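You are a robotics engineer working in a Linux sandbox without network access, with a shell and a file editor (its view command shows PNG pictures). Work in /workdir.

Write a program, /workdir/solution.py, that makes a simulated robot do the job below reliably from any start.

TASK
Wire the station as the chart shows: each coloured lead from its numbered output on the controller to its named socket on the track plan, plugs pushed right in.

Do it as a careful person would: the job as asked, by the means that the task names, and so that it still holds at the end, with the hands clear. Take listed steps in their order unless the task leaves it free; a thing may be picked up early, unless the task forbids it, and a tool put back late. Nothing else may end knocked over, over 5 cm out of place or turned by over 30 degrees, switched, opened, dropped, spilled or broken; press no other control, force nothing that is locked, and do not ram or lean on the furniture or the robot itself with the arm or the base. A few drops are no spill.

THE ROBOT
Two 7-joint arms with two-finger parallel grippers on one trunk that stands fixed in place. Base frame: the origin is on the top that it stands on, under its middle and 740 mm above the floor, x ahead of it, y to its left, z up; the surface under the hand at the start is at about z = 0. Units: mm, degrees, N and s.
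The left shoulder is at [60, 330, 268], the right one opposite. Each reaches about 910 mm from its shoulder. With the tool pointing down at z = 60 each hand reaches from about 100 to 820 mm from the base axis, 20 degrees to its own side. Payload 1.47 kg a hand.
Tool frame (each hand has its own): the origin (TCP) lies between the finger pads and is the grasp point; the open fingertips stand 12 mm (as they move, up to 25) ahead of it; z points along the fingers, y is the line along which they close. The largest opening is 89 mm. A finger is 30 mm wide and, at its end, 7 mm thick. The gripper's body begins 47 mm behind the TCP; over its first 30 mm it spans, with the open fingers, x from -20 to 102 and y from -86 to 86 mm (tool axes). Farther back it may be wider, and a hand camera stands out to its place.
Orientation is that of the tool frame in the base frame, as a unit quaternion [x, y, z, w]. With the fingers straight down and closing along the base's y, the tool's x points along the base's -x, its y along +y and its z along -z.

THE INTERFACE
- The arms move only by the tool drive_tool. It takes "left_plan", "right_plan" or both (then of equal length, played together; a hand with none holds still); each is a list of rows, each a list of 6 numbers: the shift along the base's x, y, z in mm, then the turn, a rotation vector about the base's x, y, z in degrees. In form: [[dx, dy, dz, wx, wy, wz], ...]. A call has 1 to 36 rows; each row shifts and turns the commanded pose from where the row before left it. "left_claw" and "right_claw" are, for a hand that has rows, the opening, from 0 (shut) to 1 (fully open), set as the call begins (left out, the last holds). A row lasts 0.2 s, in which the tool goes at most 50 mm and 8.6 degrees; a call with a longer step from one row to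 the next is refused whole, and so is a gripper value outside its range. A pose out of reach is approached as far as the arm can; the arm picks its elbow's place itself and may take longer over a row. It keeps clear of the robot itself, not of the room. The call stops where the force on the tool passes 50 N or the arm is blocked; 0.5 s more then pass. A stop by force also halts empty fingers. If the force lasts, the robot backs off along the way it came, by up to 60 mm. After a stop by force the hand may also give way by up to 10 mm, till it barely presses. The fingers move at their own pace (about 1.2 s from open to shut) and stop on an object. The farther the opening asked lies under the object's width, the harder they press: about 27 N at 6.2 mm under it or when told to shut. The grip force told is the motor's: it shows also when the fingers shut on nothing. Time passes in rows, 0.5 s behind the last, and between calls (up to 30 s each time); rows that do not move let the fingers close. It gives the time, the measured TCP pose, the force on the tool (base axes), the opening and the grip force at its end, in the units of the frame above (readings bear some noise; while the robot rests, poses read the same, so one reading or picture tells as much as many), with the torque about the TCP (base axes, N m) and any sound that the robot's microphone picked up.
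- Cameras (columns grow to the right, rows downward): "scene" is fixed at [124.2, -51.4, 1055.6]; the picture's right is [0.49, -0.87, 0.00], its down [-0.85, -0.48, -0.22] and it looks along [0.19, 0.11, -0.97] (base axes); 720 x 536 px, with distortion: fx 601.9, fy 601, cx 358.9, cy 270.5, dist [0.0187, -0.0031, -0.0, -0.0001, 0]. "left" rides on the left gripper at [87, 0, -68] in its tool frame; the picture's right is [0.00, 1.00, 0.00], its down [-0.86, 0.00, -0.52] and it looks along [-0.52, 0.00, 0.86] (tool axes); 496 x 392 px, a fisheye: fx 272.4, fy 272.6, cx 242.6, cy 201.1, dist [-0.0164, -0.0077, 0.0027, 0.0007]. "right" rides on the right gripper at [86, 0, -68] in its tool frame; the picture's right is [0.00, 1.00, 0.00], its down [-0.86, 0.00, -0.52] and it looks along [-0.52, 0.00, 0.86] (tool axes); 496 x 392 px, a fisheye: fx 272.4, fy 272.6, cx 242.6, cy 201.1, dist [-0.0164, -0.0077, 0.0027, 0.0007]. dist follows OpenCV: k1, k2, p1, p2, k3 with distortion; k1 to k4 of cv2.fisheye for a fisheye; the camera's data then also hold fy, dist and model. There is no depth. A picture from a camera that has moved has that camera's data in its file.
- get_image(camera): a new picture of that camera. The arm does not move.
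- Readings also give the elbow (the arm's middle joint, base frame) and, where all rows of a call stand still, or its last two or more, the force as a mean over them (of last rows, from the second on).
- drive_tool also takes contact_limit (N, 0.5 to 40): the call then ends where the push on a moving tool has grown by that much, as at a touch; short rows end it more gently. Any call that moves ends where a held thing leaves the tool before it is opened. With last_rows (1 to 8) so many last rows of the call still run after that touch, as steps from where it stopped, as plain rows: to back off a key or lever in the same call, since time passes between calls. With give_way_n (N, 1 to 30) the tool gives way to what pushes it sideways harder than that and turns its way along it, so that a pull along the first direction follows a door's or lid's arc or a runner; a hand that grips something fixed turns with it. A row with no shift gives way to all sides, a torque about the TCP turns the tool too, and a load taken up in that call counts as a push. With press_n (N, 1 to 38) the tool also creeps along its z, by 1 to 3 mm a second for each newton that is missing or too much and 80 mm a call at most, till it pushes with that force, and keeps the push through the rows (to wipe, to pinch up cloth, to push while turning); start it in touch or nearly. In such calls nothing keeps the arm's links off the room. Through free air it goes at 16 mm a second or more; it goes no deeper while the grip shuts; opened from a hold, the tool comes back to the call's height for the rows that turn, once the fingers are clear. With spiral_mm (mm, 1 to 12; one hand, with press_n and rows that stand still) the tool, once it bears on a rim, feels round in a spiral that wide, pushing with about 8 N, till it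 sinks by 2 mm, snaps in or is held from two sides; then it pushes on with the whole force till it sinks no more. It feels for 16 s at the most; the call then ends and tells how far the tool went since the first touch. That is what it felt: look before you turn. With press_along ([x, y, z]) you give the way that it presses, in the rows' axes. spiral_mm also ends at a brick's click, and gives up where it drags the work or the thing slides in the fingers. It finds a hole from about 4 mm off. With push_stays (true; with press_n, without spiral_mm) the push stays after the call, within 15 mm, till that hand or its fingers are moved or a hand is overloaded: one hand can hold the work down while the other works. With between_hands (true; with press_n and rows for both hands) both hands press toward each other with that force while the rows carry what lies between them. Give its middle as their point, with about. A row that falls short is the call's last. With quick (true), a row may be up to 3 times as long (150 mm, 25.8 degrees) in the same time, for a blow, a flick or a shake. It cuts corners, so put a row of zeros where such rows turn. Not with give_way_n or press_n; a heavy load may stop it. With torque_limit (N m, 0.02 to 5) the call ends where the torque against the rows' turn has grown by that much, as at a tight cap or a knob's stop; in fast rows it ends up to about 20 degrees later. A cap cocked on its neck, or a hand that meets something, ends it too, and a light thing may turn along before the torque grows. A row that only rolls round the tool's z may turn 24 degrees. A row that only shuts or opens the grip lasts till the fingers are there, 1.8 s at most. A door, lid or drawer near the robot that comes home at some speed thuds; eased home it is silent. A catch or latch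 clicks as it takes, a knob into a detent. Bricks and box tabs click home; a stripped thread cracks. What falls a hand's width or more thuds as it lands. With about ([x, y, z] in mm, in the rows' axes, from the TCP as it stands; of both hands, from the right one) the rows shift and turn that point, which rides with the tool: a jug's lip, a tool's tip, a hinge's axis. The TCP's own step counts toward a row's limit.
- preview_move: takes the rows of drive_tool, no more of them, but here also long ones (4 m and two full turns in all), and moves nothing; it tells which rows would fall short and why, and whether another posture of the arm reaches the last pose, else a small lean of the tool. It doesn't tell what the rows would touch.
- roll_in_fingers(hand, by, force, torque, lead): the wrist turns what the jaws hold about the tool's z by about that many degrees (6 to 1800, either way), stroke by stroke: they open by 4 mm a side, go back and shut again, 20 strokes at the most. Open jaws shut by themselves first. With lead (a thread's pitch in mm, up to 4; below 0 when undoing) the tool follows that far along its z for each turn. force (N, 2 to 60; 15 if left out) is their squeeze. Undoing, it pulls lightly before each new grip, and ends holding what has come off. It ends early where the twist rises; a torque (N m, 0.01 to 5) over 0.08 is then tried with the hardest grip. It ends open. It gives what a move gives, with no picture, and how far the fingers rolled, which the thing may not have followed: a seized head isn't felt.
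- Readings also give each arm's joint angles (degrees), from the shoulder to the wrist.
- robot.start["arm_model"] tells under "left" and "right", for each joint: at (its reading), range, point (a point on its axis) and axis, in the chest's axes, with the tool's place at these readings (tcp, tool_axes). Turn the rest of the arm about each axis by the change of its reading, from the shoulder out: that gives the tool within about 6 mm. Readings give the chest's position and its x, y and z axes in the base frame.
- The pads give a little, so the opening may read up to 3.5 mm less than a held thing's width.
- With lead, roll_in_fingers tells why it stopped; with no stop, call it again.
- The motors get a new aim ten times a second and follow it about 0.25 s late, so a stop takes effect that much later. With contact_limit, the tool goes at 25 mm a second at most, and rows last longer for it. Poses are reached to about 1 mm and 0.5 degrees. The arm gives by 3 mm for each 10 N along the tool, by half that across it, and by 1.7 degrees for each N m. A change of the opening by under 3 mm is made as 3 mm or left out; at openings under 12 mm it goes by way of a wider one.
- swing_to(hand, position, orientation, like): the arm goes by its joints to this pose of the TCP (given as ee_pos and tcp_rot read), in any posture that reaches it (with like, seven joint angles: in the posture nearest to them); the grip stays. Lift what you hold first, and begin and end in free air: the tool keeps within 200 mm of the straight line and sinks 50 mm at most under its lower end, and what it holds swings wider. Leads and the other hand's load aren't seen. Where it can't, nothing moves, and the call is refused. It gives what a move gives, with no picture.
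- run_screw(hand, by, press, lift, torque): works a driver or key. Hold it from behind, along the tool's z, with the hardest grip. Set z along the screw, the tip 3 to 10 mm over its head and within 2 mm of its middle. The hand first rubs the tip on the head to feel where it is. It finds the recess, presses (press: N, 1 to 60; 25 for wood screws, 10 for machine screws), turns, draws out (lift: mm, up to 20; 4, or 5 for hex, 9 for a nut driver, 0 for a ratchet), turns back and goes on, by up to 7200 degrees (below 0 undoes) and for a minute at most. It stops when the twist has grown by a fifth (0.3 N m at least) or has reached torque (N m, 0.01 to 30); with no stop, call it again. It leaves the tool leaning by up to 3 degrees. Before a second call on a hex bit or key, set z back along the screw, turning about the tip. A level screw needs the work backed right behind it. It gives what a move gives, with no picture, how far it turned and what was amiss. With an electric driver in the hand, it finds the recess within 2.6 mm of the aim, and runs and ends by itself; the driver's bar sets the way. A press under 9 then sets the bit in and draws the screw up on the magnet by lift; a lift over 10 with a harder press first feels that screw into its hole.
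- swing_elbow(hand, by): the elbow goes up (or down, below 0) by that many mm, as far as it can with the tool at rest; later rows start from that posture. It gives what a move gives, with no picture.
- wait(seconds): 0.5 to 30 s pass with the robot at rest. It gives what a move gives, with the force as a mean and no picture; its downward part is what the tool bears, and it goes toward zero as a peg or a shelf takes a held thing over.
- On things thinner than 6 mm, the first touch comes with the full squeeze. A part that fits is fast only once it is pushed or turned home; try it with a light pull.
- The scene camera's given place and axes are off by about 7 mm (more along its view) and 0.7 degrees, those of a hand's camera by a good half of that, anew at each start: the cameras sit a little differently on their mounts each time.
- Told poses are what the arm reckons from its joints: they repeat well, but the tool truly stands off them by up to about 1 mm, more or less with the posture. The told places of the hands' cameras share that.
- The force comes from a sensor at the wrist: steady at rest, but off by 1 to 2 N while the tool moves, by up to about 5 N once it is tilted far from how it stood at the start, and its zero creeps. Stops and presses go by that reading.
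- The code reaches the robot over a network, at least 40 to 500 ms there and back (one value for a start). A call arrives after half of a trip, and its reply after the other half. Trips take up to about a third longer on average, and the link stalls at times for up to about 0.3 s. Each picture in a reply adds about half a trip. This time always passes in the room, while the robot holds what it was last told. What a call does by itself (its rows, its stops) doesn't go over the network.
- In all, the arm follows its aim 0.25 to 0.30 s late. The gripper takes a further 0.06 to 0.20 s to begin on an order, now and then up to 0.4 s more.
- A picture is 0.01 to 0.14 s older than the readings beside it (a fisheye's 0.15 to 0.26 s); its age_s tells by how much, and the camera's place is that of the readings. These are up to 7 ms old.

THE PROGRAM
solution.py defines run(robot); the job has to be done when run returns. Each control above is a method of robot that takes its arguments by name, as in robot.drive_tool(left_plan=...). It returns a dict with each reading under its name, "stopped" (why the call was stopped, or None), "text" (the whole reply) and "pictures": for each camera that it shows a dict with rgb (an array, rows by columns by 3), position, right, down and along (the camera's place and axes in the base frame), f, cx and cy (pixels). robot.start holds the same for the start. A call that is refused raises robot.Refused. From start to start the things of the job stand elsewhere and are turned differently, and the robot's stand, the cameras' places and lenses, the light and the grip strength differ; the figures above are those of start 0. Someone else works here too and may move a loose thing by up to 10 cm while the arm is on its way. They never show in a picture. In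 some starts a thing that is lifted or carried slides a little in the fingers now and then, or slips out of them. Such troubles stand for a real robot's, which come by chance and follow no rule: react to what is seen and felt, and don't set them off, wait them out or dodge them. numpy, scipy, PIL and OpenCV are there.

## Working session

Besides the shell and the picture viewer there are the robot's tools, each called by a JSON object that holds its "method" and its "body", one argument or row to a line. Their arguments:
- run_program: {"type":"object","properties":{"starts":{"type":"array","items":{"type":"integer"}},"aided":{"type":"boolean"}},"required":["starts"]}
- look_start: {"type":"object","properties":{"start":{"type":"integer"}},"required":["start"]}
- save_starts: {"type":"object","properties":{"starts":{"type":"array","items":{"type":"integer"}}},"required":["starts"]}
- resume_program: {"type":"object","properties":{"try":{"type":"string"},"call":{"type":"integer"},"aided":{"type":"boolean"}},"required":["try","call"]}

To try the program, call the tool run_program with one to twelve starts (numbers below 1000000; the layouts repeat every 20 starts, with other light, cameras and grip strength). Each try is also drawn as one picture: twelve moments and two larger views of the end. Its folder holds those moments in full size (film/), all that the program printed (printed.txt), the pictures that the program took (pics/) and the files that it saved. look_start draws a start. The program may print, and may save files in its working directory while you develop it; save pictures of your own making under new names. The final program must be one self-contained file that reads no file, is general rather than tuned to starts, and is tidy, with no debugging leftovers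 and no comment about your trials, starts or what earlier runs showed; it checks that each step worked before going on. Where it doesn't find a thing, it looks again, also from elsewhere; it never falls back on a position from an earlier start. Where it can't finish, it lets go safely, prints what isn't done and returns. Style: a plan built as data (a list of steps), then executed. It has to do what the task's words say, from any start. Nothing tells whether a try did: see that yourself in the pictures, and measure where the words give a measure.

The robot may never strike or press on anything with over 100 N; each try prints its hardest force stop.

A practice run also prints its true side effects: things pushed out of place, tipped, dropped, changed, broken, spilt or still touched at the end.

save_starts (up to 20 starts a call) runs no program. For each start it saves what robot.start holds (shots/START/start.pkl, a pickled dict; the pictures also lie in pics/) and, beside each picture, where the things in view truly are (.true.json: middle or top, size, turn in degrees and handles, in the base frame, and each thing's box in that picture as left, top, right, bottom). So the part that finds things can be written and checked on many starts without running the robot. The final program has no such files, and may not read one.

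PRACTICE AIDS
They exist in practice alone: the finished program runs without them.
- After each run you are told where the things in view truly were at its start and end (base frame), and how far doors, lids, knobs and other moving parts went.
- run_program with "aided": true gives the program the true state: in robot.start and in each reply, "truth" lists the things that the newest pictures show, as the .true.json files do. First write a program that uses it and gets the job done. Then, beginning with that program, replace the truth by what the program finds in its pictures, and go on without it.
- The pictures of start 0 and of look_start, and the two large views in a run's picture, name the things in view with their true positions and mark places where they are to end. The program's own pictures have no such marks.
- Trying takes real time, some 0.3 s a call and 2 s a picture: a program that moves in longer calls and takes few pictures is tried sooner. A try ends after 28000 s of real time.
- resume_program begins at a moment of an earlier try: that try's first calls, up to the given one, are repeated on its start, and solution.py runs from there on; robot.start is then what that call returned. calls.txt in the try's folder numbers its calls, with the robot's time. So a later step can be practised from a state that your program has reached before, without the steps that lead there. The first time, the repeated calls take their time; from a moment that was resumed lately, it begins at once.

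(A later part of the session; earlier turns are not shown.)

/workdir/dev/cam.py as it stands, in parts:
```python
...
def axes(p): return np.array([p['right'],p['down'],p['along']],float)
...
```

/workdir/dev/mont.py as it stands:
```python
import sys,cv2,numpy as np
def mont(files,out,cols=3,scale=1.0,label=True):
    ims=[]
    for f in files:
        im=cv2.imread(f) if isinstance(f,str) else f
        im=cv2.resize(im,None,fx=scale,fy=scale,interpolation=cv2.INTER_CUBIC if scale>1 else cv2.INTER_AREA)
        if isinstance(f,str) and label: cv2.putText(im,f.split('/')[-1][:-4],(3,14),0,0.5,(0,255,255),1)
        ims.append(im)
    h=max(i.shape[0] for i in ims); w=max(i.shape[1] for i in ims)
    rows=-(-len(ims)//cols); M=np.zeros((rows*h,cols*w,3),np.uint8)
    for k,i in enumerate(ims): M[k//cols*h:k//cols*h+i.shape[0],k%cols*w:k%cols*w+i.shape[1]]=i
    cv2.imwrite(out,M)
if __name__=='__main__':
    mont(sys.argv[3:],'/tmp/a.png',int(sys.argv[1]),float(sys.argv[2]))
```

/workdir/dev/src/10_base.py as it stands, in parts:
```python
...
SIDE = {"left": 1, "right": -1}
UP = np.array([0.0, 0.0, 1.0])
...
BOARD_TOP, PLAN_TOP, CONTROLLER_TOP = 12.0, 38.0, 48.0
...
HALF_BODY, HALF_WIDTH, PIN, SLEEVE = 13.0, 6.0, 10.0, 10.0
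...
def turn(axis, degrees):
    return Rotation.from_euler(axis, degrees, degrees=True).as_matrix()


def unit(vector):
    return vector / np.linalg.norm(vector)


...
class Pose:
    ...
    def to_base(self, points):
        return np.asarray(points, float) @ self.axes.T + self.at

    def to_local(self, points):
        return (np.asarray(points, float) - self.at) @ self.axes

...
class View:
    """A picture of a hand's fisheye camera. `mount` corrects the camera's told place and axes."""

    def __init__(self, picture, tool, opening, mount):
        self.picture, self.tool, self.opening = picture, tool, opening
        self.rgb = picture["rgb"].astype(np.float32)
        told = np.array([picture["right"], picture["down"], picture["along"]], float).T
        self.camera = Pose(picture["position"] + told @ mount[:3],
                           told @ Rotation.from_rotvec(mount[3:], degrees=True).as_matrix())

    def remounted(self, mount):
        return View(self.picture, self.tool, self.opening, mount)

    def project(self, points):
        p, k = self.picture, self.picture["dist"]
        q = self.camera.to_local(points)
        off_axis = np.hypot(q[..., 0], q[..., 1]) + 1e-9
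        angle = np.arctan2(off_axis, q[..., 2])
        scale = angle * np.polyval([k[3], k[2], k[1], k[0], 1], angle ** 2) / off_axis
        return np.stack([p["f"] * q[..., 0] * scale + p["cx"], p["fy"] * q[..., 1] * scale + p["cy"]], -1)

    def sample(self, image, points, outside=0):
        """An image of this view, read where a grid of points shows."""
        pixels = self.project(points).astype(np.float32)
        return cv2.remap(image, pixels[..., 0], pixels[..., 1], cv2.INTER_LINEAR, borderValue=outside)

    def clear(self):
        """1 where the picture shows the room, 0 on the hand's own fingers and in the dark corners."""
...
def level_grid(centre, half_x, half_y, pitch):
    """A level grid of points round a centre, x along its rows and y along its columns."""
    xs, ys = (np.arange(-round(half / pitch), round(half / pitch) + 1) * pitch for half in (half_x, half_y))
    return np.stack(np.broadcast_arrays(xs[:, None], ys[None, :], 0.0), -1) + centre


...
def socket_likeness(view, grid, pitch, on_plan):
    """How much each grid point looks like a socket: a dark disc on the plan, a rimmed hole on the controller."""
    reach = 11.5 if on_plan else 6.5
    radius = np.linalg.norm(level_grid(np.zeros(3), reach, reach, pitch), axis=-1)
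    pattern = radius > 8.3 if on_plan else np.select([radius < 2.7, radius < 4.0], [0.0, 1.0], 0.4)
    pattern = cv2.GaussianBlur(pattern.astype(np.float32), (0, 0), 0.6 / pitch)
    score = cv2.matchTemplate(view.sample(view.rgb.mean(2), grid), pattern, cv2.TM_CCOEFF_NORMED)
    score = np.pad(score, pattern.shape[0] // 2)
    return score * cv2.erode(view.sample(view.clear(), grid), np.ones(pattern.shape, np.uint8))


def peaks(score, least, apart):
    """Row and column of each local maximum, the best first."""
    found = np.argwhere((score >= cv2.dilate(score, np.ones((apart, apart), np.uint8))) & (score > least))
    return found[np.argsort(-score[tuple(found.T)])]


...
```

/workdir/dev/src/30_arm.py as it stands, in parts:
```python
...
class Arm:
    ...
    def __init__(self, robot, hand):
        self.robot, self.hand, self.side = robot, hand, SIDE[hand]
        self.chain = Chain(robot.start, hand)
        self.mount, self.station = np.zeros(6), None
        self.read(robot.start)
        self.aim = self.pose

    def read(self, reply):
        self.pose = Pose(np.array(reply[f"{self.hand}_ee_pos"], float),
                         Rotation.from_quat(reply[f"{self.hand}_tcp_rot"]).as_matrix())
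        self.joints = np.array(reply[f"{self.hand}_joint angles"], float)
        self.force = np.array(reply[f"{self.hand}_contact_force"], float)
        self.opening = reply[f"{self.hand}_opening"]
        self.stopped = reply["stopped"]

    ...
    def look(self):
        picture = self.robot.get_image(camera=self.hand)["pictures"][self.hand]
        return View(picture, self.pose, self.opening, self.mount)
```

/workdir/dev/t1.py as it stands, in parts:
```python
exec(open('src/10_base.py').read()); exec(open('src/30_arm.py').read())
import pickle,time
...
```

View /tmp/a.png

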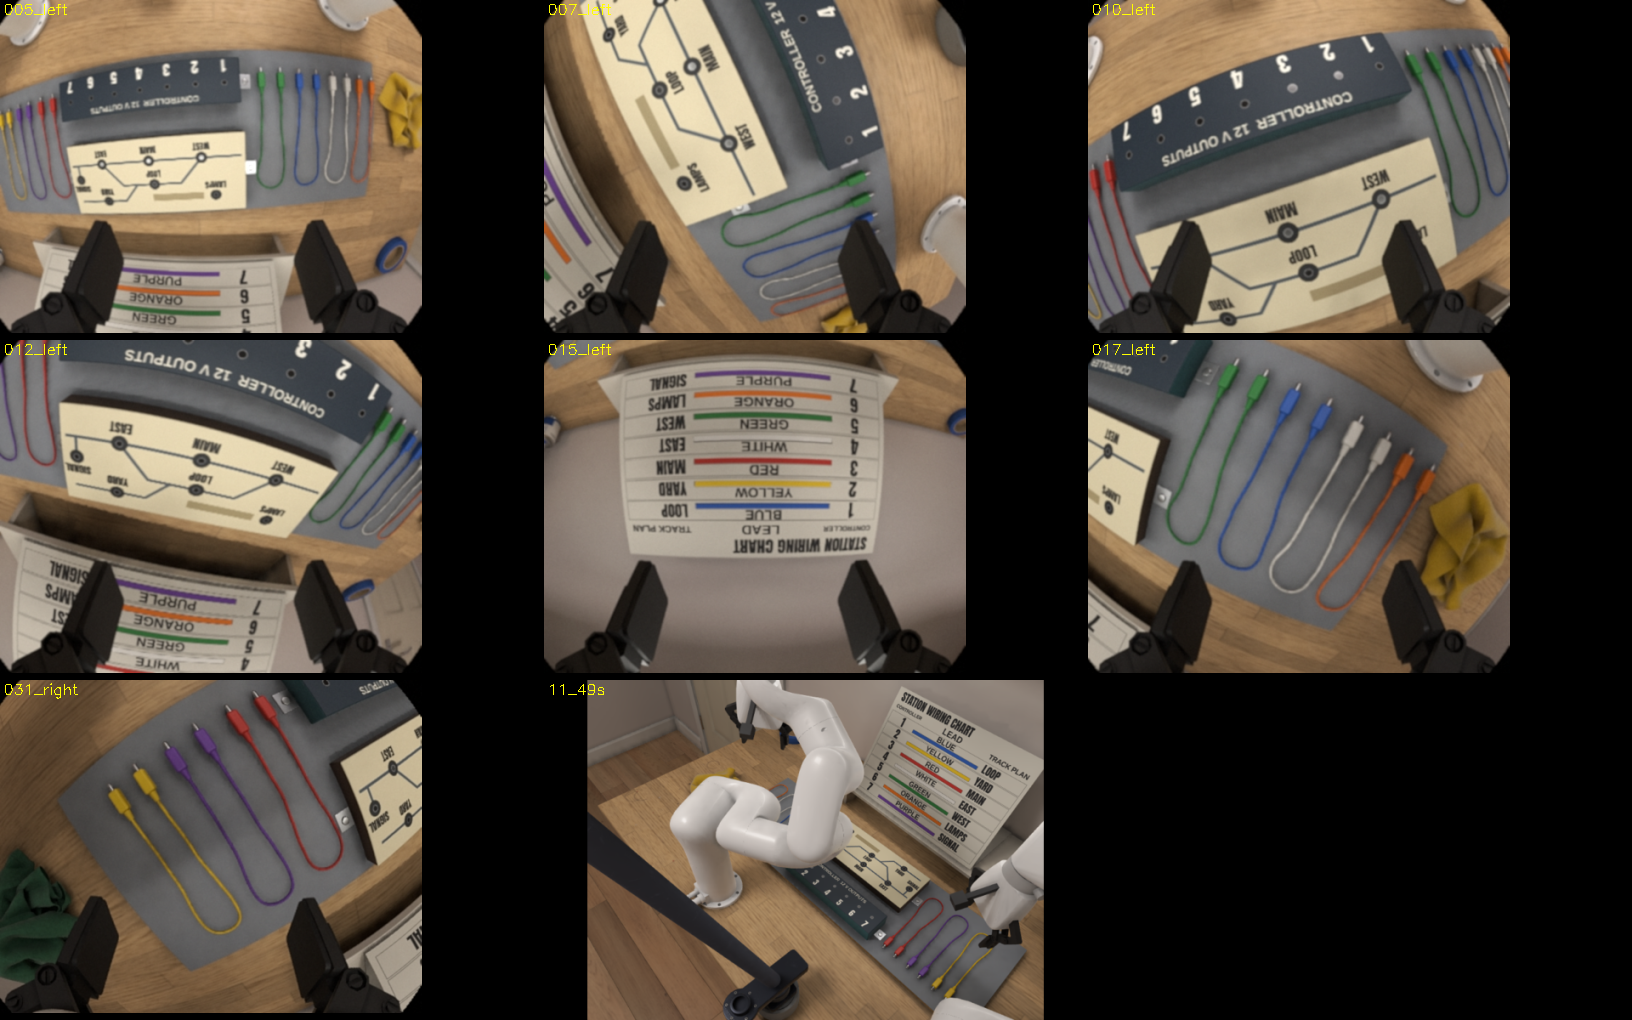

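```bash
cd /workdir/dev
cat > load.py <<'EOF'
import glob,pickle,time,json,re,sys
for _f in sorted(glob.glob('/workdir/dev/src/*.py')): exec(compile(open(_f).read(),_f,'exec'))
from mont import mont
np.set_printoptions(precision=2,suppress=True,linewidth=170)
def views(run):
    L=pickle.load(open(glob.glob(f'/workdir/runs/{run}/log.pkl')[0],'rb')); out=[]
    for e in L:
        v=View(e['picture'],Pose(e['at'],e['axes']),e['opening'],e['mount']); v.hand=e['hand']; v.mount=e['mount']; v.station=None if e['station'] is None else Pose(*e['station'])
        if 'cast' in e: v=View(e['picture'],v.tool,v.opening,e['mount'],e['cast']); v.hand=e['hand']; v.mount=e['mount']; v.station=None if e['station'] is None else Pose(*e['station'])
        out.append(v)
    return out
def bgr(a): return np.clip(a,0,255).astype(np.uint8)[:,:,::-1].copy()
EOF
cat > t2.py <<'EOF'
from load import *
PV=dict(green=(188,221),blue=(255,288),white=(322,355),orange=(379,412),red=(-188,-221),purple=(-258,-291),yellow=(-328,-361))
S={}
for s in (1,3,4,6,7,14,17,18):
    V=views(f'005_start{s}')
    for v in (V[5],V[10]):
        sd=SIDE[v.hand]; u0={7:-6,14:-6}.get(s,0)
        g=v.station.to_base(level_grid(np.array([85,sd*290,12.]),110,110,4)); grey=np.median(v.sample(v.rgb,g).reshape(-1,3),0)
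        def col(p): 
            c=np.median(v.sample(v.rgb,v.station.to_base(level_grid(np.array(p,float),4,2,1))).reshape(-1,3),0)/grey
            h=cv2.cvtColor(c[None,None].astype(np.float32),cv2.COLOR_RGB2HSV)[0,0]; h[0]=(h[0]+30)%360-30; return h
        for n,vs in PV.items():
            if vs[0]*sd>0:
                for y in vs: S.setdefault(n,[]).append(col((u0,y,24)))
        S.setdefault('wood',[]).append(col((-90,sd*200,0))); S.setdefault('cream',[]).append(col((90,sd*135,38))); S.setdefault('ctrl',[]).append(col((15,sd*135,48)))
        S.setdefault('grey',[]).append(grey)
for n,a in S.items(): a=np.array(a); print(n,np.median(a,0),a.min(0),a.max(0))
EOF
python3 t2.py
```

```text
green [123.55   0.48   1.12] [119.39   0.45   0.77] [124.4    0.52   1.28]
blue [221.34   0.59   1.34] [220.22   0.57   1.12] [222.19   0.63   1.51]
white [40.74  0.11  1.76] [33.17  0.08  1.44] [44.8   0.14  1.97]
orange [22.55  0.84  1.23] [19.18  0.78  0.92] [23.99  0.88  1.58]
wood [0. 0. 0.] [0. 0. 0.] [0. 0. 0.]
cream [47.2   0.23  2.05] [41.45  0.19  1.79] [51.91  0.25  2.49]
ctrl [207.73   0.19   0.65] [200.69   0.15   0.43] [210.5    0.24   0.75]
grey [95.71 95.32 97.06] [71.39 71.72 71.81] [108.93 103.05 104.62]
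red [3.41 0.64 1.64] [3.07 0.63 1.58] [3.82 0.66 1.76]
purple [269.45   0.48   1.28] [268.23   0.46   1.15] [271.07   0.51   1.43]
yellow [47.16  0.81  1.68] [45.43  0.79  1.32] [48.35  0.83  1.86]
```

```bash
cd /workdir/dev; python3 - <<'EOF'
s=open('src/10_base.py').read()
s=s.replace('''    """A picture of a hand's fisheye camera. `mount` corrects the camera's told place and axes."""

    def __init__(self, picture, tool, opening, mount):
        self.picture, self.tool, self.opening = picture, tool, opening
        self.rgb = picture["rgb"].astype(np.float32)
''','''    """A picture of a hand's fisheye camera. `mount` corrects its told place and axes, `grey` its colours."""

    def __init__(self, picture, tool, opening, mount, grey=np.ones(3)):
        self.picture, self.tool, self.opening, self.grey = picture, tool, opening, grey
        self.rgb = (picture["rgb"] / grey).astype(np.float32)
''').replace('return View(self.picture, self.tool, self.opening, mount)','return View(self.picture, self.tool, self.opening, mount, self.grey)')
s=s.replace('''    reach = 11.5 if on_plan else 6.5
    radius = np.linalg.norm(level_grid(np.zeros(3), reach, reach, pitch), axis=-1)
    pattern = radius > 8.3 if on_plan else np.select([radius < 2.7, radius < 4.0], [0.0, 1.0], 0.4)
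    pattern = cv2.GaussianBlur(pattern.astype(np.float32), (0, 0), 0.6 / pitch)
    score = cv2.matchTemplate(view.sample(view.rgb.mean(2), grid), pattern, cv2.TM_CCOEFF_NORMED)
    score = np.pad(score, pattern.shape[0] // 2)
    return score * cv2.erode(view.sample(view.clear(), grid), np.ones(pattern.shape, np.uint8))
''','''    reach = 11.5 if on_plan else 6.5
    radius = np.linalg.norm(level_grid(np.zeros(3), reach, reach, pitch), axis=-1)
    rim, outside = (0.2, 1.0) if on_plan else (1.0, 0.4)
    top = view.sample(view.rgb.mean(2), grid)
    scores = []
    for hole in (0.0, 0.9):  # the metal in a socket may catch the light
        pattern = np.select([radius < 2.7, radius < 4.0, radius < 8.3], [hole, rim, 0.1 if on_plan else outside], outside)
        pattern = cv2.GaussianBlur(pattern.astype(np.float32), (0, 0), 0.6 / pitch)
        scores.append(cv2.matchTemplate(top, pattern, cv2.TM_CCOEFF_NORMED))
    score = np.pad(np.maximum(*scores), radius.shape[0] // 2)
    return score * cv2.erode(view.sample(view.clear(), grid), np.ones(radius.shape, np.uint8))
''')
open('src/10_base.py','w').write(s)
s=open('src/30_arm.py').read()
s=s.replace('self.mount, self.station = np.zeros(6), None','self.mount, self.grey, self.station = np.zeros(6), np.full(3, 100.0), None').replace('self.opening, self.mount)','self.opening, self.mount, self.grey)')
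open('src/30_arm.py','w').write(s)
EOF
cat > src/20_plugs.py <<'EOF'
# ---------------------------------------------------------------- finding plugs

# Hue in degrees, and the saturations from which a pixel begins to count and fully counts.
TINTS = {"red": (3, 0.25, 0.50), "orange": (22, 0.56, 0.72), "yellow": (47, 0.40, 0.65), "green": (123, 0.15, 0.36),
         "blue": (221, 0.27, 0.46), "purple": (269, 0.16, 0.36)}
COLOURS = (*TINTS, "white")


@dataclass
class Plug:
    """The middle of a plug's body and the way its pin points."""
    centre: np.ndarray
    axis: np.ndarray
    score: float = 0.0

    @property
    def yaw(self):
        """The tool's yaw that puts the camera on the pin's side."""
        return np.degrees(np.arctan2(-self.axis[1], -self.axis[0]))

    def along(self, distance):
        return self.centre + np.multiply.outer(distance, self.axis)

    def to_base(self, frame):
        return Plug(frame.to_base(self.centre), frame.axes @ self.axis, self.score)


def ramp(values, low, high):
    return np.clip((values - low) / (high - low), 0, 1)


def board_grey(view, station):
    """The colour of the grey board in a view."""
    spots = station.to_base(level_grid(np.array([85, 0, BOARD_TOP]), 120, 400, 5))
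    bare = (np.abs(station.to_local(spots)[..., 1]) > 185) & (view.sample(view.clear(), spots) > 0.99)
    return np.median(view.sample(view.rgb, spots)[bare], 0) * view.grey if bare.sum() > 200 else view.grey


def colour_likeness(rgb, colour):
    """0 to 1 for each pixel of a picture whose grey board reads 1."""
    hue, saturation, value = cv2.split(cv2.cvtColor(cv2.GaussianBlur(rgb, (0, 0), 0.6), cv2.COLOR_RGB2HSV))
    if colour == "white":
        return ramp(value, 1.1, 1.45) * ramp(saturation, 0.19, 0.15)
    wanted, low, high = TINTS[colour]
    spread = 9 if wanted < 60 else 20
    off = np.abs((hue - wanted + 180) % 360 - 180)
    return ramp(saturation, low, high) * ramp(off, 1.6 * spread, 0.8 * spread) * ramp(value, 0.12, 0.25)


def plug_pattern(heading, pitch):
    """Weights that add up to 1 on a lying plug with nothing of its colour round it."""
    flat = level_grid(np.zeros(3), 30, 30, pitch) @ turn("z", heading)
    ahead, aside = flat[..., 0], np.abs(flat[..., 1])
    body = (np.abs(ahead) < HALF_BODY - 1) & (aside < HALF_WIDTH - 0.5)
    sleeve = (ahead < -HALF_BODY - 1) & (ahead > -HALF_BODY - SLEEVE - 2) & (aside < 2.6)
    beside = (np.abs(ahead) < HALF_BODY + 7) & (aside > HALF_WIDTH + 3) & (aside < HALF_WIDTH + 7)
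    ends = (np.abs(ahead) > HALF_BODY + 3) & (np.abs(ahead) < HALF_BODY + 9) & (aside > 4.5) & (aside < 10)
    beyond = (ahead > HALF_BODY + 3) & (ahead < HALF_BODY + 16) & (aside < 2.6)
    parts = ((body, 0.8), (sleeve, 0.2), (beside, -0.5), (ends, -0.35), (beyond, -0.2))
    return sum(weight * part / part.sum() for part, weight in parts).astype(np.float32)


def find_plugs(view, colour, grid, pitch=1.5):
    """The plugs of a colour that seem to lie on a level grid, the best first."""
    seen = view.sample(colour_likeness(view.rgb, colour) * view.clear(), grid)
    headings = np.arange(0, 360, 10)
    scores = np.array([cv2.filter2D(seen, -1, plug_pattern(heading, pitch)) for heading in headings])
    best = scores.max(0)
    return [Plug(grid[row, column], turn("z", headings[scores[:, row, column].argmax()])[:, 0], best[row, column])
            for row, column in peaks(best, 0.45, 13)[:8]]


def plug_outline(view, plug, pixels, across):
    """How far each pixel lies inside the coloured part of a plug, in pixels."""
    sideways = unit(across - (across @ plug.axis) * plug.axis)
    square = np.array([a * sideways + b * np.cross(plug.axis, sideways) for a in (-1, 1) for b in (-1, 1)])
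    depth = np.full(len(pixels), -np.inf)
    for rings in (((HALF_BODY - 0.3, 5.7), (0.3 - HALF_BODY, 5.7)), ((-HALF_BODY, 3.4), (-HALF_BODY - SLEEVE - 6, 1.4))):
        corners = view.project(np.vstack([plug.along(ahead) + half * square for ahead, half in rings]))
        hull = corners[cv2.convexHull(corners.astype(np.float32), returnPoints=False)[:, 0]]
        edges = np.roll(hull, -1, 0) - hull
        inward = np.c_[-edges[:, 1], edges[:, 0]] / np.linalg.norm(edges, axis=1)[:, None]
        depth = np.maximum(depth, (pixels @ inward.T - (hull * inward).sum(1)).min(1))
    return depth


def fit_plug(views, colour, guess, across, freedom):
    """Fit a plug's outline to views. `freedom` lists the steps (shift, turn) by which it may differ from the guess."""
    freedom = np.array(freedom, float)

    def moved(amounts):
        step = amounts @ freedom
        return Plug(guess.centre + step[:3], Rotation.from_rotvec(step[3:], degrees=True).apply(guess.axis))

    amounts = np.zeros(len(freedom))
    likenesses = [colour_likeness(view.rgb, colour) for view in views]
    for margin, blur in ((9, 2.0), (3.5, 0.0)):
        plug, patches = moved(amounts), []
        for view, likeness in zip(views, likenesses):
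            scale = view.picture["f"] / np.linalg.norm(plug.centre - view.camera.at)
            mask = np.zeros(likeness.shape, np.uint8)
            ends = view.project(plug.along([HALF_BODY - 4, -HALF_BODY]))
            cv2.line(mask, *ends.round().astype(int).tolist(), 1, int(2 * scale * (HALF_WIDTH + 1 + margin)))
            rows, columns = np.nonzero(mask * view.clear())
            soft = cv2.GaussianBlur(likeness, (0, 0), blur * scale + 0.3)
            patches.append((view, np.c_[columns, rows], soft[rows, columns], 0.5 + 0.6 * blur * scale, scale))

        def outlines(plug):
            return [0.5 + 0.5 * np.tanh(plug_outline(view, plug, pixels, across) / (2 * width))
                    for view, pixels, _, width, _ in patches]

        def misses(values):
            parts = [(drawn - seen) / scale for drawn, (*_, seen, _, scale) in zip(outlines(moved(values)), patches)]
            return np.concatenate(parts + [values])

        amounts = least_squares(lambda values: misses(values - 1), amounts + 1, diff_step=0.01, max_nfev=25).x - 1
    plug = moved(amounts)
    plug.score = min(np.minimum(drawn, seen).sum() / (np.maximum(drawn, seen).sum() + 20)
                     for drawn, (*_, seen, _, _) in zip(outlines(plug), patches))
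    return plug


def fit_loose_plug(views, colour, guess, rise, pitch):
    """Fit a loose plug, which may lie `rise` mm higher or lower and `pitch` degrees steeper than guessed."""
    across = unit(np.cross(UP, guess.axis))
    freedom = [(15, 0, 0, 0, 0, 0), (0, 15, 0, 0, 0, 0), (0, 0, rise, 0, 0, 0), (0, 0, 0, 0, 0, 30),
               (0, 0, 0, *(pitch * across))]
    return fit_plug(views, colour, guess, across, freedom)


EOF
cat > t3.py <<'EOF'
from load import *
for s in (1,3,4,6,7,14,17,18):
    V=views(f'005_start{s}'); th=json.load(open(f'../shots/{s}/pics/000_left.true.json'))['things']
    for v,v2 in ((V[5],V[0]),(V[10],V[6])):
        sd=SIDE[v.hand]; st=v.station
        v=View(v.picture,v.tool,v.opening,v.mount,board_grey(v,st)); v2=View(v2.picture,v2.tool,v2.opening,v.mount if hasattr(v,'mount') else V[5 if sd>0 else 10].mount); v2=View(v2.picture,v2.tool,v2.opening,V[5 if sd>0 else 10].mount,board_grey(v2,st))
        out=[]; t=time.time()
        for c in (('green','blue','white','orange') if sd>0 else ('red','purple','yellow')):
            P=find_plugs(v,c,level_grid(st.to_base([80,sd*250,18]),220,280,1.5))
            o=f'{c[0]}[{" ".join("%.2f"%p.score for p in P)}]'
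            for p in P[:2]:
                q=fit_loose_plug([v],c,p,.5,2); q2=fit_loose_plug([v,v2],c,q,15,20)
                T=[np.array(t_['centre']) for t_ in th if t_['name']==c+' plug']
                if T:
                    e=min((q.centre-x for x in T),key=np.linalg.norm); o+=' (%.1f %.1f y%.0f s%.2f|z%.0f p%.0f s%.2f)'%(e[0],e[1],q.yaw,q.score,q2.centre[2],57*q2.axis[2],q2.score)
                elif s==1: o+=str(st.to_local(q.centre)[:2].round())
            out.append(o)
        if s in (1,4,7,18): print(s,' '.join(out),'%.1fs'%(time.time()-t))
v=V[0].remounted(V[5].mount); st=V[5].station
o=bgr(v.sample(v.rgb,st.to_base(level_grid(np.array([143,0,38.]),80,170,.5))))[::-1,::-1]; o2=bgr(v.sample(v.rgb,st.to_base(level_grid(np.array([0,0,48.]),50,170,.5))))[::-1,::-1]
def edge(o,c,h):
    g=o.mean(2); r=np.abs(np.diff(g[:,200:480].mean(1))); k=np.abs(np.diff(g[len(g)//2-40:len(g)//2+40].mean(0)))
    n=len(r); print('u',c+h-.25-r[:50].argmax()/2,c+h-.25-(n-50+r[-50:].argmax())/2,'v',170-k[:60].argmax()/2,170-(len(k)-60+k[-60:].argmax())/2)
edge(o,143,80); edge(o2,0,50)
EOF
python3 t3.py
```

```text
1 g[1.00 0.99] (0.1 1.0 y-0 s0.84|z17 p2 s0.75) (0.1 0.9 y-1 s0.86|z17 p2 s0.75) b[0.99 0.99] (0.3 1.1 y-1 s0.86|z17 p2 s0.75) (0.2 0.9 y-2 s0.85|z17 p1 s0.74) w[0.93 0.91 0.59] (0.4 2.6 y-3 s0.71|z18 p6 s0.50) (0.0 3.7 y-5 s0.64|z14 p-30 s0.55) o[0.98 0.95][ -7. 388.][ -7. 422.] 2.7s
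1 r[1.00 0.99] (-0.9 1.2 y-3 s0.87|z19 p-2 s0.75) (0.1 1.2 y-3 s0.87|z19 p-2 s0.76) p[1.00 1.00][  -3. -291.][  -3. -258.] y[1.00 0.99] (-1.0 0.7 y-1 s0.87|z17 p-5 s0.72) (-1.1 0.6 y-1 s0.86|z16 p-8 s0.72) 1.8s
4 g[0.97 0.96] (0.1 0.3 y5 s0.85|z18 p1 s0.79) (-0.1 0.2 y5 s0.86|z18 p1 s0.77) b[0.98 0.98] (-0.3 0.1 y4 s0.86|z19 p-0 s0.74) (-0.2 0.3 y4 s0.87|z18 p1 s0.76) w[0.93 0.84 0.67 0.63 0.53] (-1.5 0.4 y3 s0.72|z19 p5 s0.50) (-0.8 1.2 y2 s0.53|z12 p5 s0.44) o[0.99 0.98] 2.3s
4 r[0.99 0.99 0.45] (0.8 0.7 y2 s0.87|z20 p-1 s0.72) (1.0 0.6 y2 s0.87|z20 p0 s0.75) p[1.00 0.99] y[0.98 0.98 0.49] (-0.8 0.8 y3 s0.87|z19 p-1 s0.68) (-1.2 0.9 y3 s0.86|z18 p-6 s0.68) 1.9s
7 g[1.00 0.99] (0.6 0.5 y1 s0.86|z18 p2 s0.77) (0.9 0.3 y1 s0.86|z18 p2 s0.77) b[1.00 1.00] (0.6 0.5 y0 s0.85|z18 p2 s0.73) (0.7 -0.4 y0 s0.86|z18 p2 s0.74) w[0.97 0.96 0.81 0.77 0.72 0.70 0.69] (-0.4 1.7 y-2 s0.73|z17 p-20 s0.53) (0.1 1.0 y-1 s0.77|z20 p-3 s0.51) o[0.98 0.98] 2.3s
7 r[1.00 1.00] (1.1 -0.7 y-1 s0.86|z19 p1 s0.77) (1.3 0.3 y-1 s0.86|z18 p-0 s0.78) p[0.99 0.99] y[0.99 0.99] (0.4 -1.4 y0 s0.85|z16 p-12 s0.74) (0.6 -0.2 y0 s0.86|z17 p-2 s0.76) 1.6s
18 g[0.99 0.98] (0.4 0.6 y-4 s0.84|z17 p2 s0.78) (0.6 0.4 y-4 s0.85|z17 p2 s0.78) b[0.98 0.97] (0.9 0.3 y-5 s0.86|z17 p-0 s0.76) (1.2 0.0 y-5 s0.85|z17 p0 s0.75) w[0.91 0.87 0.73] (0.3 0.4 y-6 s0.77|z18 p7 s0.52) (0.7 1.3 y-8 s0.62|z15 p7 s0.49) o[0.97 0.96] 2.4s
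18 r[0.98 0.98 0.51 0.46] (1.6 -1.5 y-7 s0.87|z17 p-0 s0.74) (2.0 -1.6 y-7 s0.86|z17 p-0 s0.76) p[0.97 0.97] y[0.99 0.98] (-0.6 -2.4 y-5 s0.86|z13 p-4 s0.72) (-0.1 -1.4 y-5 s0.86|z15 p-2 s0.71) 1.8s
u 205.25 76.25 v 170.0 -153.5
u 25.75 -34.25 v 150.0 -164.0
```

```bash
cd /workdir/dev; ls -la . src; cat src/10_base.py
```

```text
.:
total 92
drwxr-xr-x 3 agent agent 4096 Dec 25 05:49 .
drwxr-xr-x 7 agent agent 4096 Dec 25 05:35 ..
-rw-r--r-- 1 agent agent  926 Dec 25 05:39 ba0.pkl
-rw-r--r-- 1 agent agent 2221 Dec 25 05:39 ba0.py
-rw-r--r-- 1 agent agent 2161 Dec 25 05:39 cam.py
-rw-r--r-- 1 agent agent 1453 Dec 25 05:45 dbg.py
-rw-r--r-- 1 agent agent 1132 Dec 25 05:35 e1.py
-rw-r--r-- 1 agent agent  415 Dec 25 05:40 e2.py
-rw-r--r-- 1 agent agent  983 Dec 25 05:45 e3.py
-rw-r--r-- 1 agent agent 1216 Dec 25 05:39 g1.py
-rw-r--r-- 1 agent agent 1118 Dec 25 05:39 g2.py
-rw-r--r-- 1 agent agent 1091 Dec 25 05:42 g3.py
-rw-r--r-- 1 agent agent  685 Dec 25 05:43 g4.py
-rw-r--r-- 1 agent agent  490 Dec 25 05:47 g5.py
-rw-r--r-- 1 agent agent 2407 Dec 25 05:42 kin.py
-rw-r--r-- 1 agent agent 3791 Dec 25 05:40 lib0.py
-rw-r--r-- 1 agent agent  802 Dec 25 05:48 load.py
-rw-r--r-- 1 agent agent  749 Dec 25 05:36 mont.py
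drwxr-xr-x 2 agent agent 4096 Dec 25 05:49 src
-rw-r--r-- 1 agent agent  615 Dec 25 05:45 t1.py
-rw-r--r-- 1 agent agent 1091 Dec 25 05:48 t2.py
-rw-r--r-- 1 agent agent 1853 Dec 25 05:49 t3.py

src:
total 36
drwxr-xr-x 2 agent agent 4096 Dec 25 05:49 .
drwxr-xr-x 3 agent agent 4096 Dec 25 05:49 ..
-rw-r--r-- 1 agent agent 9002 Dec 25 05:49 10_base.py
-rw-r--r-- 1 agent agent 6589 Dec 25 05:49 20_plugs.py
-rw-r--r-- 1 agent agent 4961 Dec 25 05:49 30_arm.py
import itertools
from dataclasses import dataclass, field

import cv2
import numpy as np
from scipy.optimize import least_squares, linear_sum_assignment
from scipy.spatial.transform import Rotation

SIDE = {"left": 1, "right": -1}
UP = np.array([0.0, 0.0, 1.0])

# The equipment, in mm. Station axes: origin at output 4, x toward the track plan, y to the left.
BOARD_TOP, PLAN_TOP, CONTROLLER_TOP = 12.0, 38.0, 48.0
OUTPUTS = {f"output {n}": (0, 42 * (4 - n), CONTROLLER_TOP) for n in range(1, 8)}
PLAN_SOCKETS = {name: (x, y, PLAN_TOP) for name, (x, y) in {
    "LAMPS": (177, 105), "WEST": (113, 85), "LOOP": (153, 5), "MAIN": (113, 0),
    "YARD": (181, -85), "EAST": (113, -85), "SIGNAL": (139, -135)}.items()}
SOCKETS = {**OUTPUTS, **PLAN_SOCKETS}
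HALF_BODY, HALF_WIDTH, PIN, SLEEVE = 13.0, 6.0, 10.0, 10.0


class Trouble(Exception):
    """A step did not work."""


# ---------------------------------------------------------------- geometry

def turn(axis, degrees):
    return Rotation.from_euler(axis, degrees, degrees=True).as_matrix()


def unit(vector):
    return vector / np.linalg.norm(vector)


def tool_axes(yaw, lean):
    """Fingers down with the camera toward the robot, then leant (camera side up) and yawed."""
    return turn("z", yaw) @ turn("y", 180 + lean)


@dataclass
class Pose:
    at: np.ndarray
    axes: np.ndarray

    def shifted(self, by):
        return Pose(self.at + by, self.axes)

    def raised(self, by):
        return self.shifted(by * UP)

    def to_base(self, points):
        return np.asarray(points, float) @ self.axes.T + self.at

    def to_local(self, points):
        return (np.asarray(points, float) - self.at) @ self.axes

    def step_to(self, other):
        """Shift and rotation vector (degrees) that lead to the other pose."""
        return np.r_[other.at - self.at, Rotation.from_matrix(other.axes @ self.axes.T).as_rotvec(degrees=True)]

    def stepped(self, step):
        return Pose(self.at + step[:3], Rotation.from_rotvec(step[3:], degrees=True).as_matrix() @ self.axes)


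def camera_pose(at, yaw, lean):
    """The tool's pose that puts its camera at a point."""
    axes = tool_axes(yaw, lean)
    return Pose(np.asarray(at, float) - axes @ [87, 0, -68], axes)


class View:
    """A picture of a hand's fisheye camera. `mount` corrects its told place and axes, `grey` its colours."""

    def __init__(self, picture, tool, opening, mount, grey=np.ones(3)):
        self.picture, self.tool, self.opening, self.grey = picture, tool, opening, grey
        self.rgb = (picture["rgb"] / grey).astype(np.float32)
        told = np.array([picture["right"], picture["down"], picture["along"]], float).T
        self.camera = Pose(picture["position"] + told @ mount[:3],
                           told @ Rotation.from_rotvec(mount[3:], degrees=True).as_matrix())

    def remounted(self, mount):
        return View(self.picture, self.tool, self.opening, mount, self.grey)

    def project(self, points):
        p, k = self.picture, self.picture["dist"]
        q = self.camera.to_local(points)
        off_axis = np.hypot(q[..., 0], q[..., 1]) + 1e-9
        angle = np.arctan2(off_axis, q[..., 2])
        scale = angle * np.polyval([k[3], k[2], k[1], k[0], 1], angle ** 2) / off_axis
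        return np.stack([p["f"] * q[..., 0] * scale + p["cx"], p["fy"] * q[..., 1] * scale + p["cy"]], -1)

    def sample(self, image, points, outside=0):
        """An image of this view, read where a grid of points shows."""
        pixels = self.project(points).astype(np.float32)
        return cv2.remap(image, pixels[..., 0], pixels[..., 1], cv2.INTER_LINEAR, borderValue=outside)

    def clear(self):
        """1 where the picture shows the room, 0 on the hand's own fingers and in the dark corners."""
        height, width = self.rgb.shape[:2]
        mask = np.zeros((height, width), np.uint8)
        cv2.circle(mask, (width // 2, height // 2), int(0.55 * width), 1, -1)
        gap = self.opening / 2
        tip = 25 - 13 * (self.opening / 89) ** 3
        for side in (-1, 1):
            for part in (((gap - 1, gap + 9, tip + 2), (gap - 1, gap + 15, -20)),
                         ((gap - 1, gap + 22, -12), (gap + 4, gap + 55, -50))):
                corners = [(x, side * y, z) for inner, outer, z in part for y in (inner, outer) for x in (-16, 17)]
                outline = cv2.convexHull(self.project(self.tool.to_base(corners)).astype(np.int32))
                cv2.fillConvexPoly(mask, outline, 0)
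        mask[-14:] = 0
        return mask.astype(np.float32)


def level_grid(centre, half_x, half_y, pitch):
    """A level grid of points round a centre, x along its rows and y along its columns."""
    xs, ys = (np.arange(-round(half / pitch), round(half / pitch) + 1) * pitch for half in (half_x, half_y))
    return np.stack(np.broadcast_arrays(xs[:, None], ys[None, :], 0.0), -1) + centre


# ---------------------------------------------------------------- finding the station

def socket_likeness(view, grid, pitch, on_plan):
    """How much each grid point looks like a socket: a dark disc on the plan, a rimmed hole on the controller."""
    reach = 11.5 if on_plan else 6.5
    radius = np.linalg.norm(level_grid(np.zeros(3), reach, reach, pitch), axis=-1)
    rim, outside = (0.2, 1.0) if on_plan else (1.0, 0.4)
    top = view.sample(view.rgb.mean(2), grid)
    scores = []
    for hole in (0.0, 0.9):  # the metal in a socket may catch the light
        pattern = np.select([radius < 2.7, radius < 4.0, radius < 8.3], [hole, rim, 0.1 if on_plan else outside], outside)
        pattern = cv2.GaussianBlur(pattern.astype(np.float32), (0, 0), 0.6 / pitch)
        scores.append(cv2.matchTemplate(top, pattern, cv2.TM_CCOEFF_NORMED))
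    score = np.pad(np.maximum(*scores), radius.shape[0] // 2)
    return score * cv2.erode(view.sample(view.clear(), grid), np.ones(radius.shape, np.uint8))


def peaks(score, least, apart):
    """Row and column of each local maximum, the best first."""
    found = np.argwhere((score >= cv2.dilate(score, np.ones((apart, apart), np.uint8))) & (score > least))
    return found[np.argsort(-score[tuple(found.T)])]


def find_station(view):
    """The station's rough pose from the pattern of the plan's sockets, or None."""
    grid = level_grid(np.r_[view.camera.at[:2], PLAN_TOP], 320, 380, 1.0)
    discs = grid[tuple(peaks(socket_likeness(view, grid, 1.0, True), 0.6, 15)[:30].T)]
    pattern = np.array(list(PLAN_SOCKETS.values()), float)
    best, best_count = None, 4.5
    for (a, b), (p, q) in itertools.product(itertools.combinations(pattern, 2), itertools.permutations(discs, 2)):
        span = np.linalg.norm(b - a)
        if span > 150 and abs(np.linalg.norm(q - p) - span) < 0.04 * span:
            axes = turn("z", np.degrees(np.arctan2((q - p)[1], (q - p)[0]) - np.arctan2((b - a)[1], (b - a)[0])))
            station = Pose((p + q - axes @ (a + b)) / 2, axes)
            misses = np.linalg.norm(station.to_base(pattern)[:, None] - discs, axis=2).min(1)
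            count = np.clip(1 - (misses / 8) ** 2, 0, 1).sum()
            if count > best_count:
                best, best_count = station, count
    return best


def spot_socket(view, place, on_plan, within):
    """The pixel of the socket that shows near a place, or None."""
    grid = level_grid(place, within + 12, within + 12, 0.25)
    score = socket_likeness(view, grid, 0.25, on_plan)
    score[np.linalg.norm(grid - place, axis=-1) > within] = 0
    best = np.unravel_index(score.argmax(), score.shape)
    return view.project(grid[best]) if score[best] > 0.65 else None


def calibrate(views, station):
    """Fit the camera's mount and the station's pose to the sockets in several views."""
    mount = np.zeros(6)
    for within in (12, 3):
        sights = []
        for view in views:
            spotted = {name: spot_socket(view.remounted(mount), station.to_base(place), name in PLAN_SOCKETS, within)
                       for name, place in SOCKETS.items()}
            spotted = {name: pixel for name, pixel in spotted.items() if pixel is not None}
            if spotted:
                sights.append((view, [SOCKETS[name] for name in spotted], np.array(list(spotted.values()))))

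        def moved(values):
            return station.stepped(np.r_[values[6:9], 0, 0, values[9]])

        def misses(values):
            pixels = [view.remounted(values[:6]).project(moved(values).to_base(places)) - seen
                      for view, places, seen in sights]
            return np.r_[np.vstack(pixels).ravel(), values[:3] / 8, values[3:6], (station.at[2] + values[8]) * 2]

        if sum(len(places) for _, places, _ in sights) < 20:
            raise Trouble("too few sockets show")
        fit = least_squares(misses, np.r_[mount, np.zeros(4)], loss="cauchy", f_scale=within / 6)
        mount, station = fit.x[:6], moved(fit.x)
    if np.median(np.abs(fit.fun)) > 0.6:
        raise Trouble("the sockets do not match the station's drawing")
    return mount, station
```

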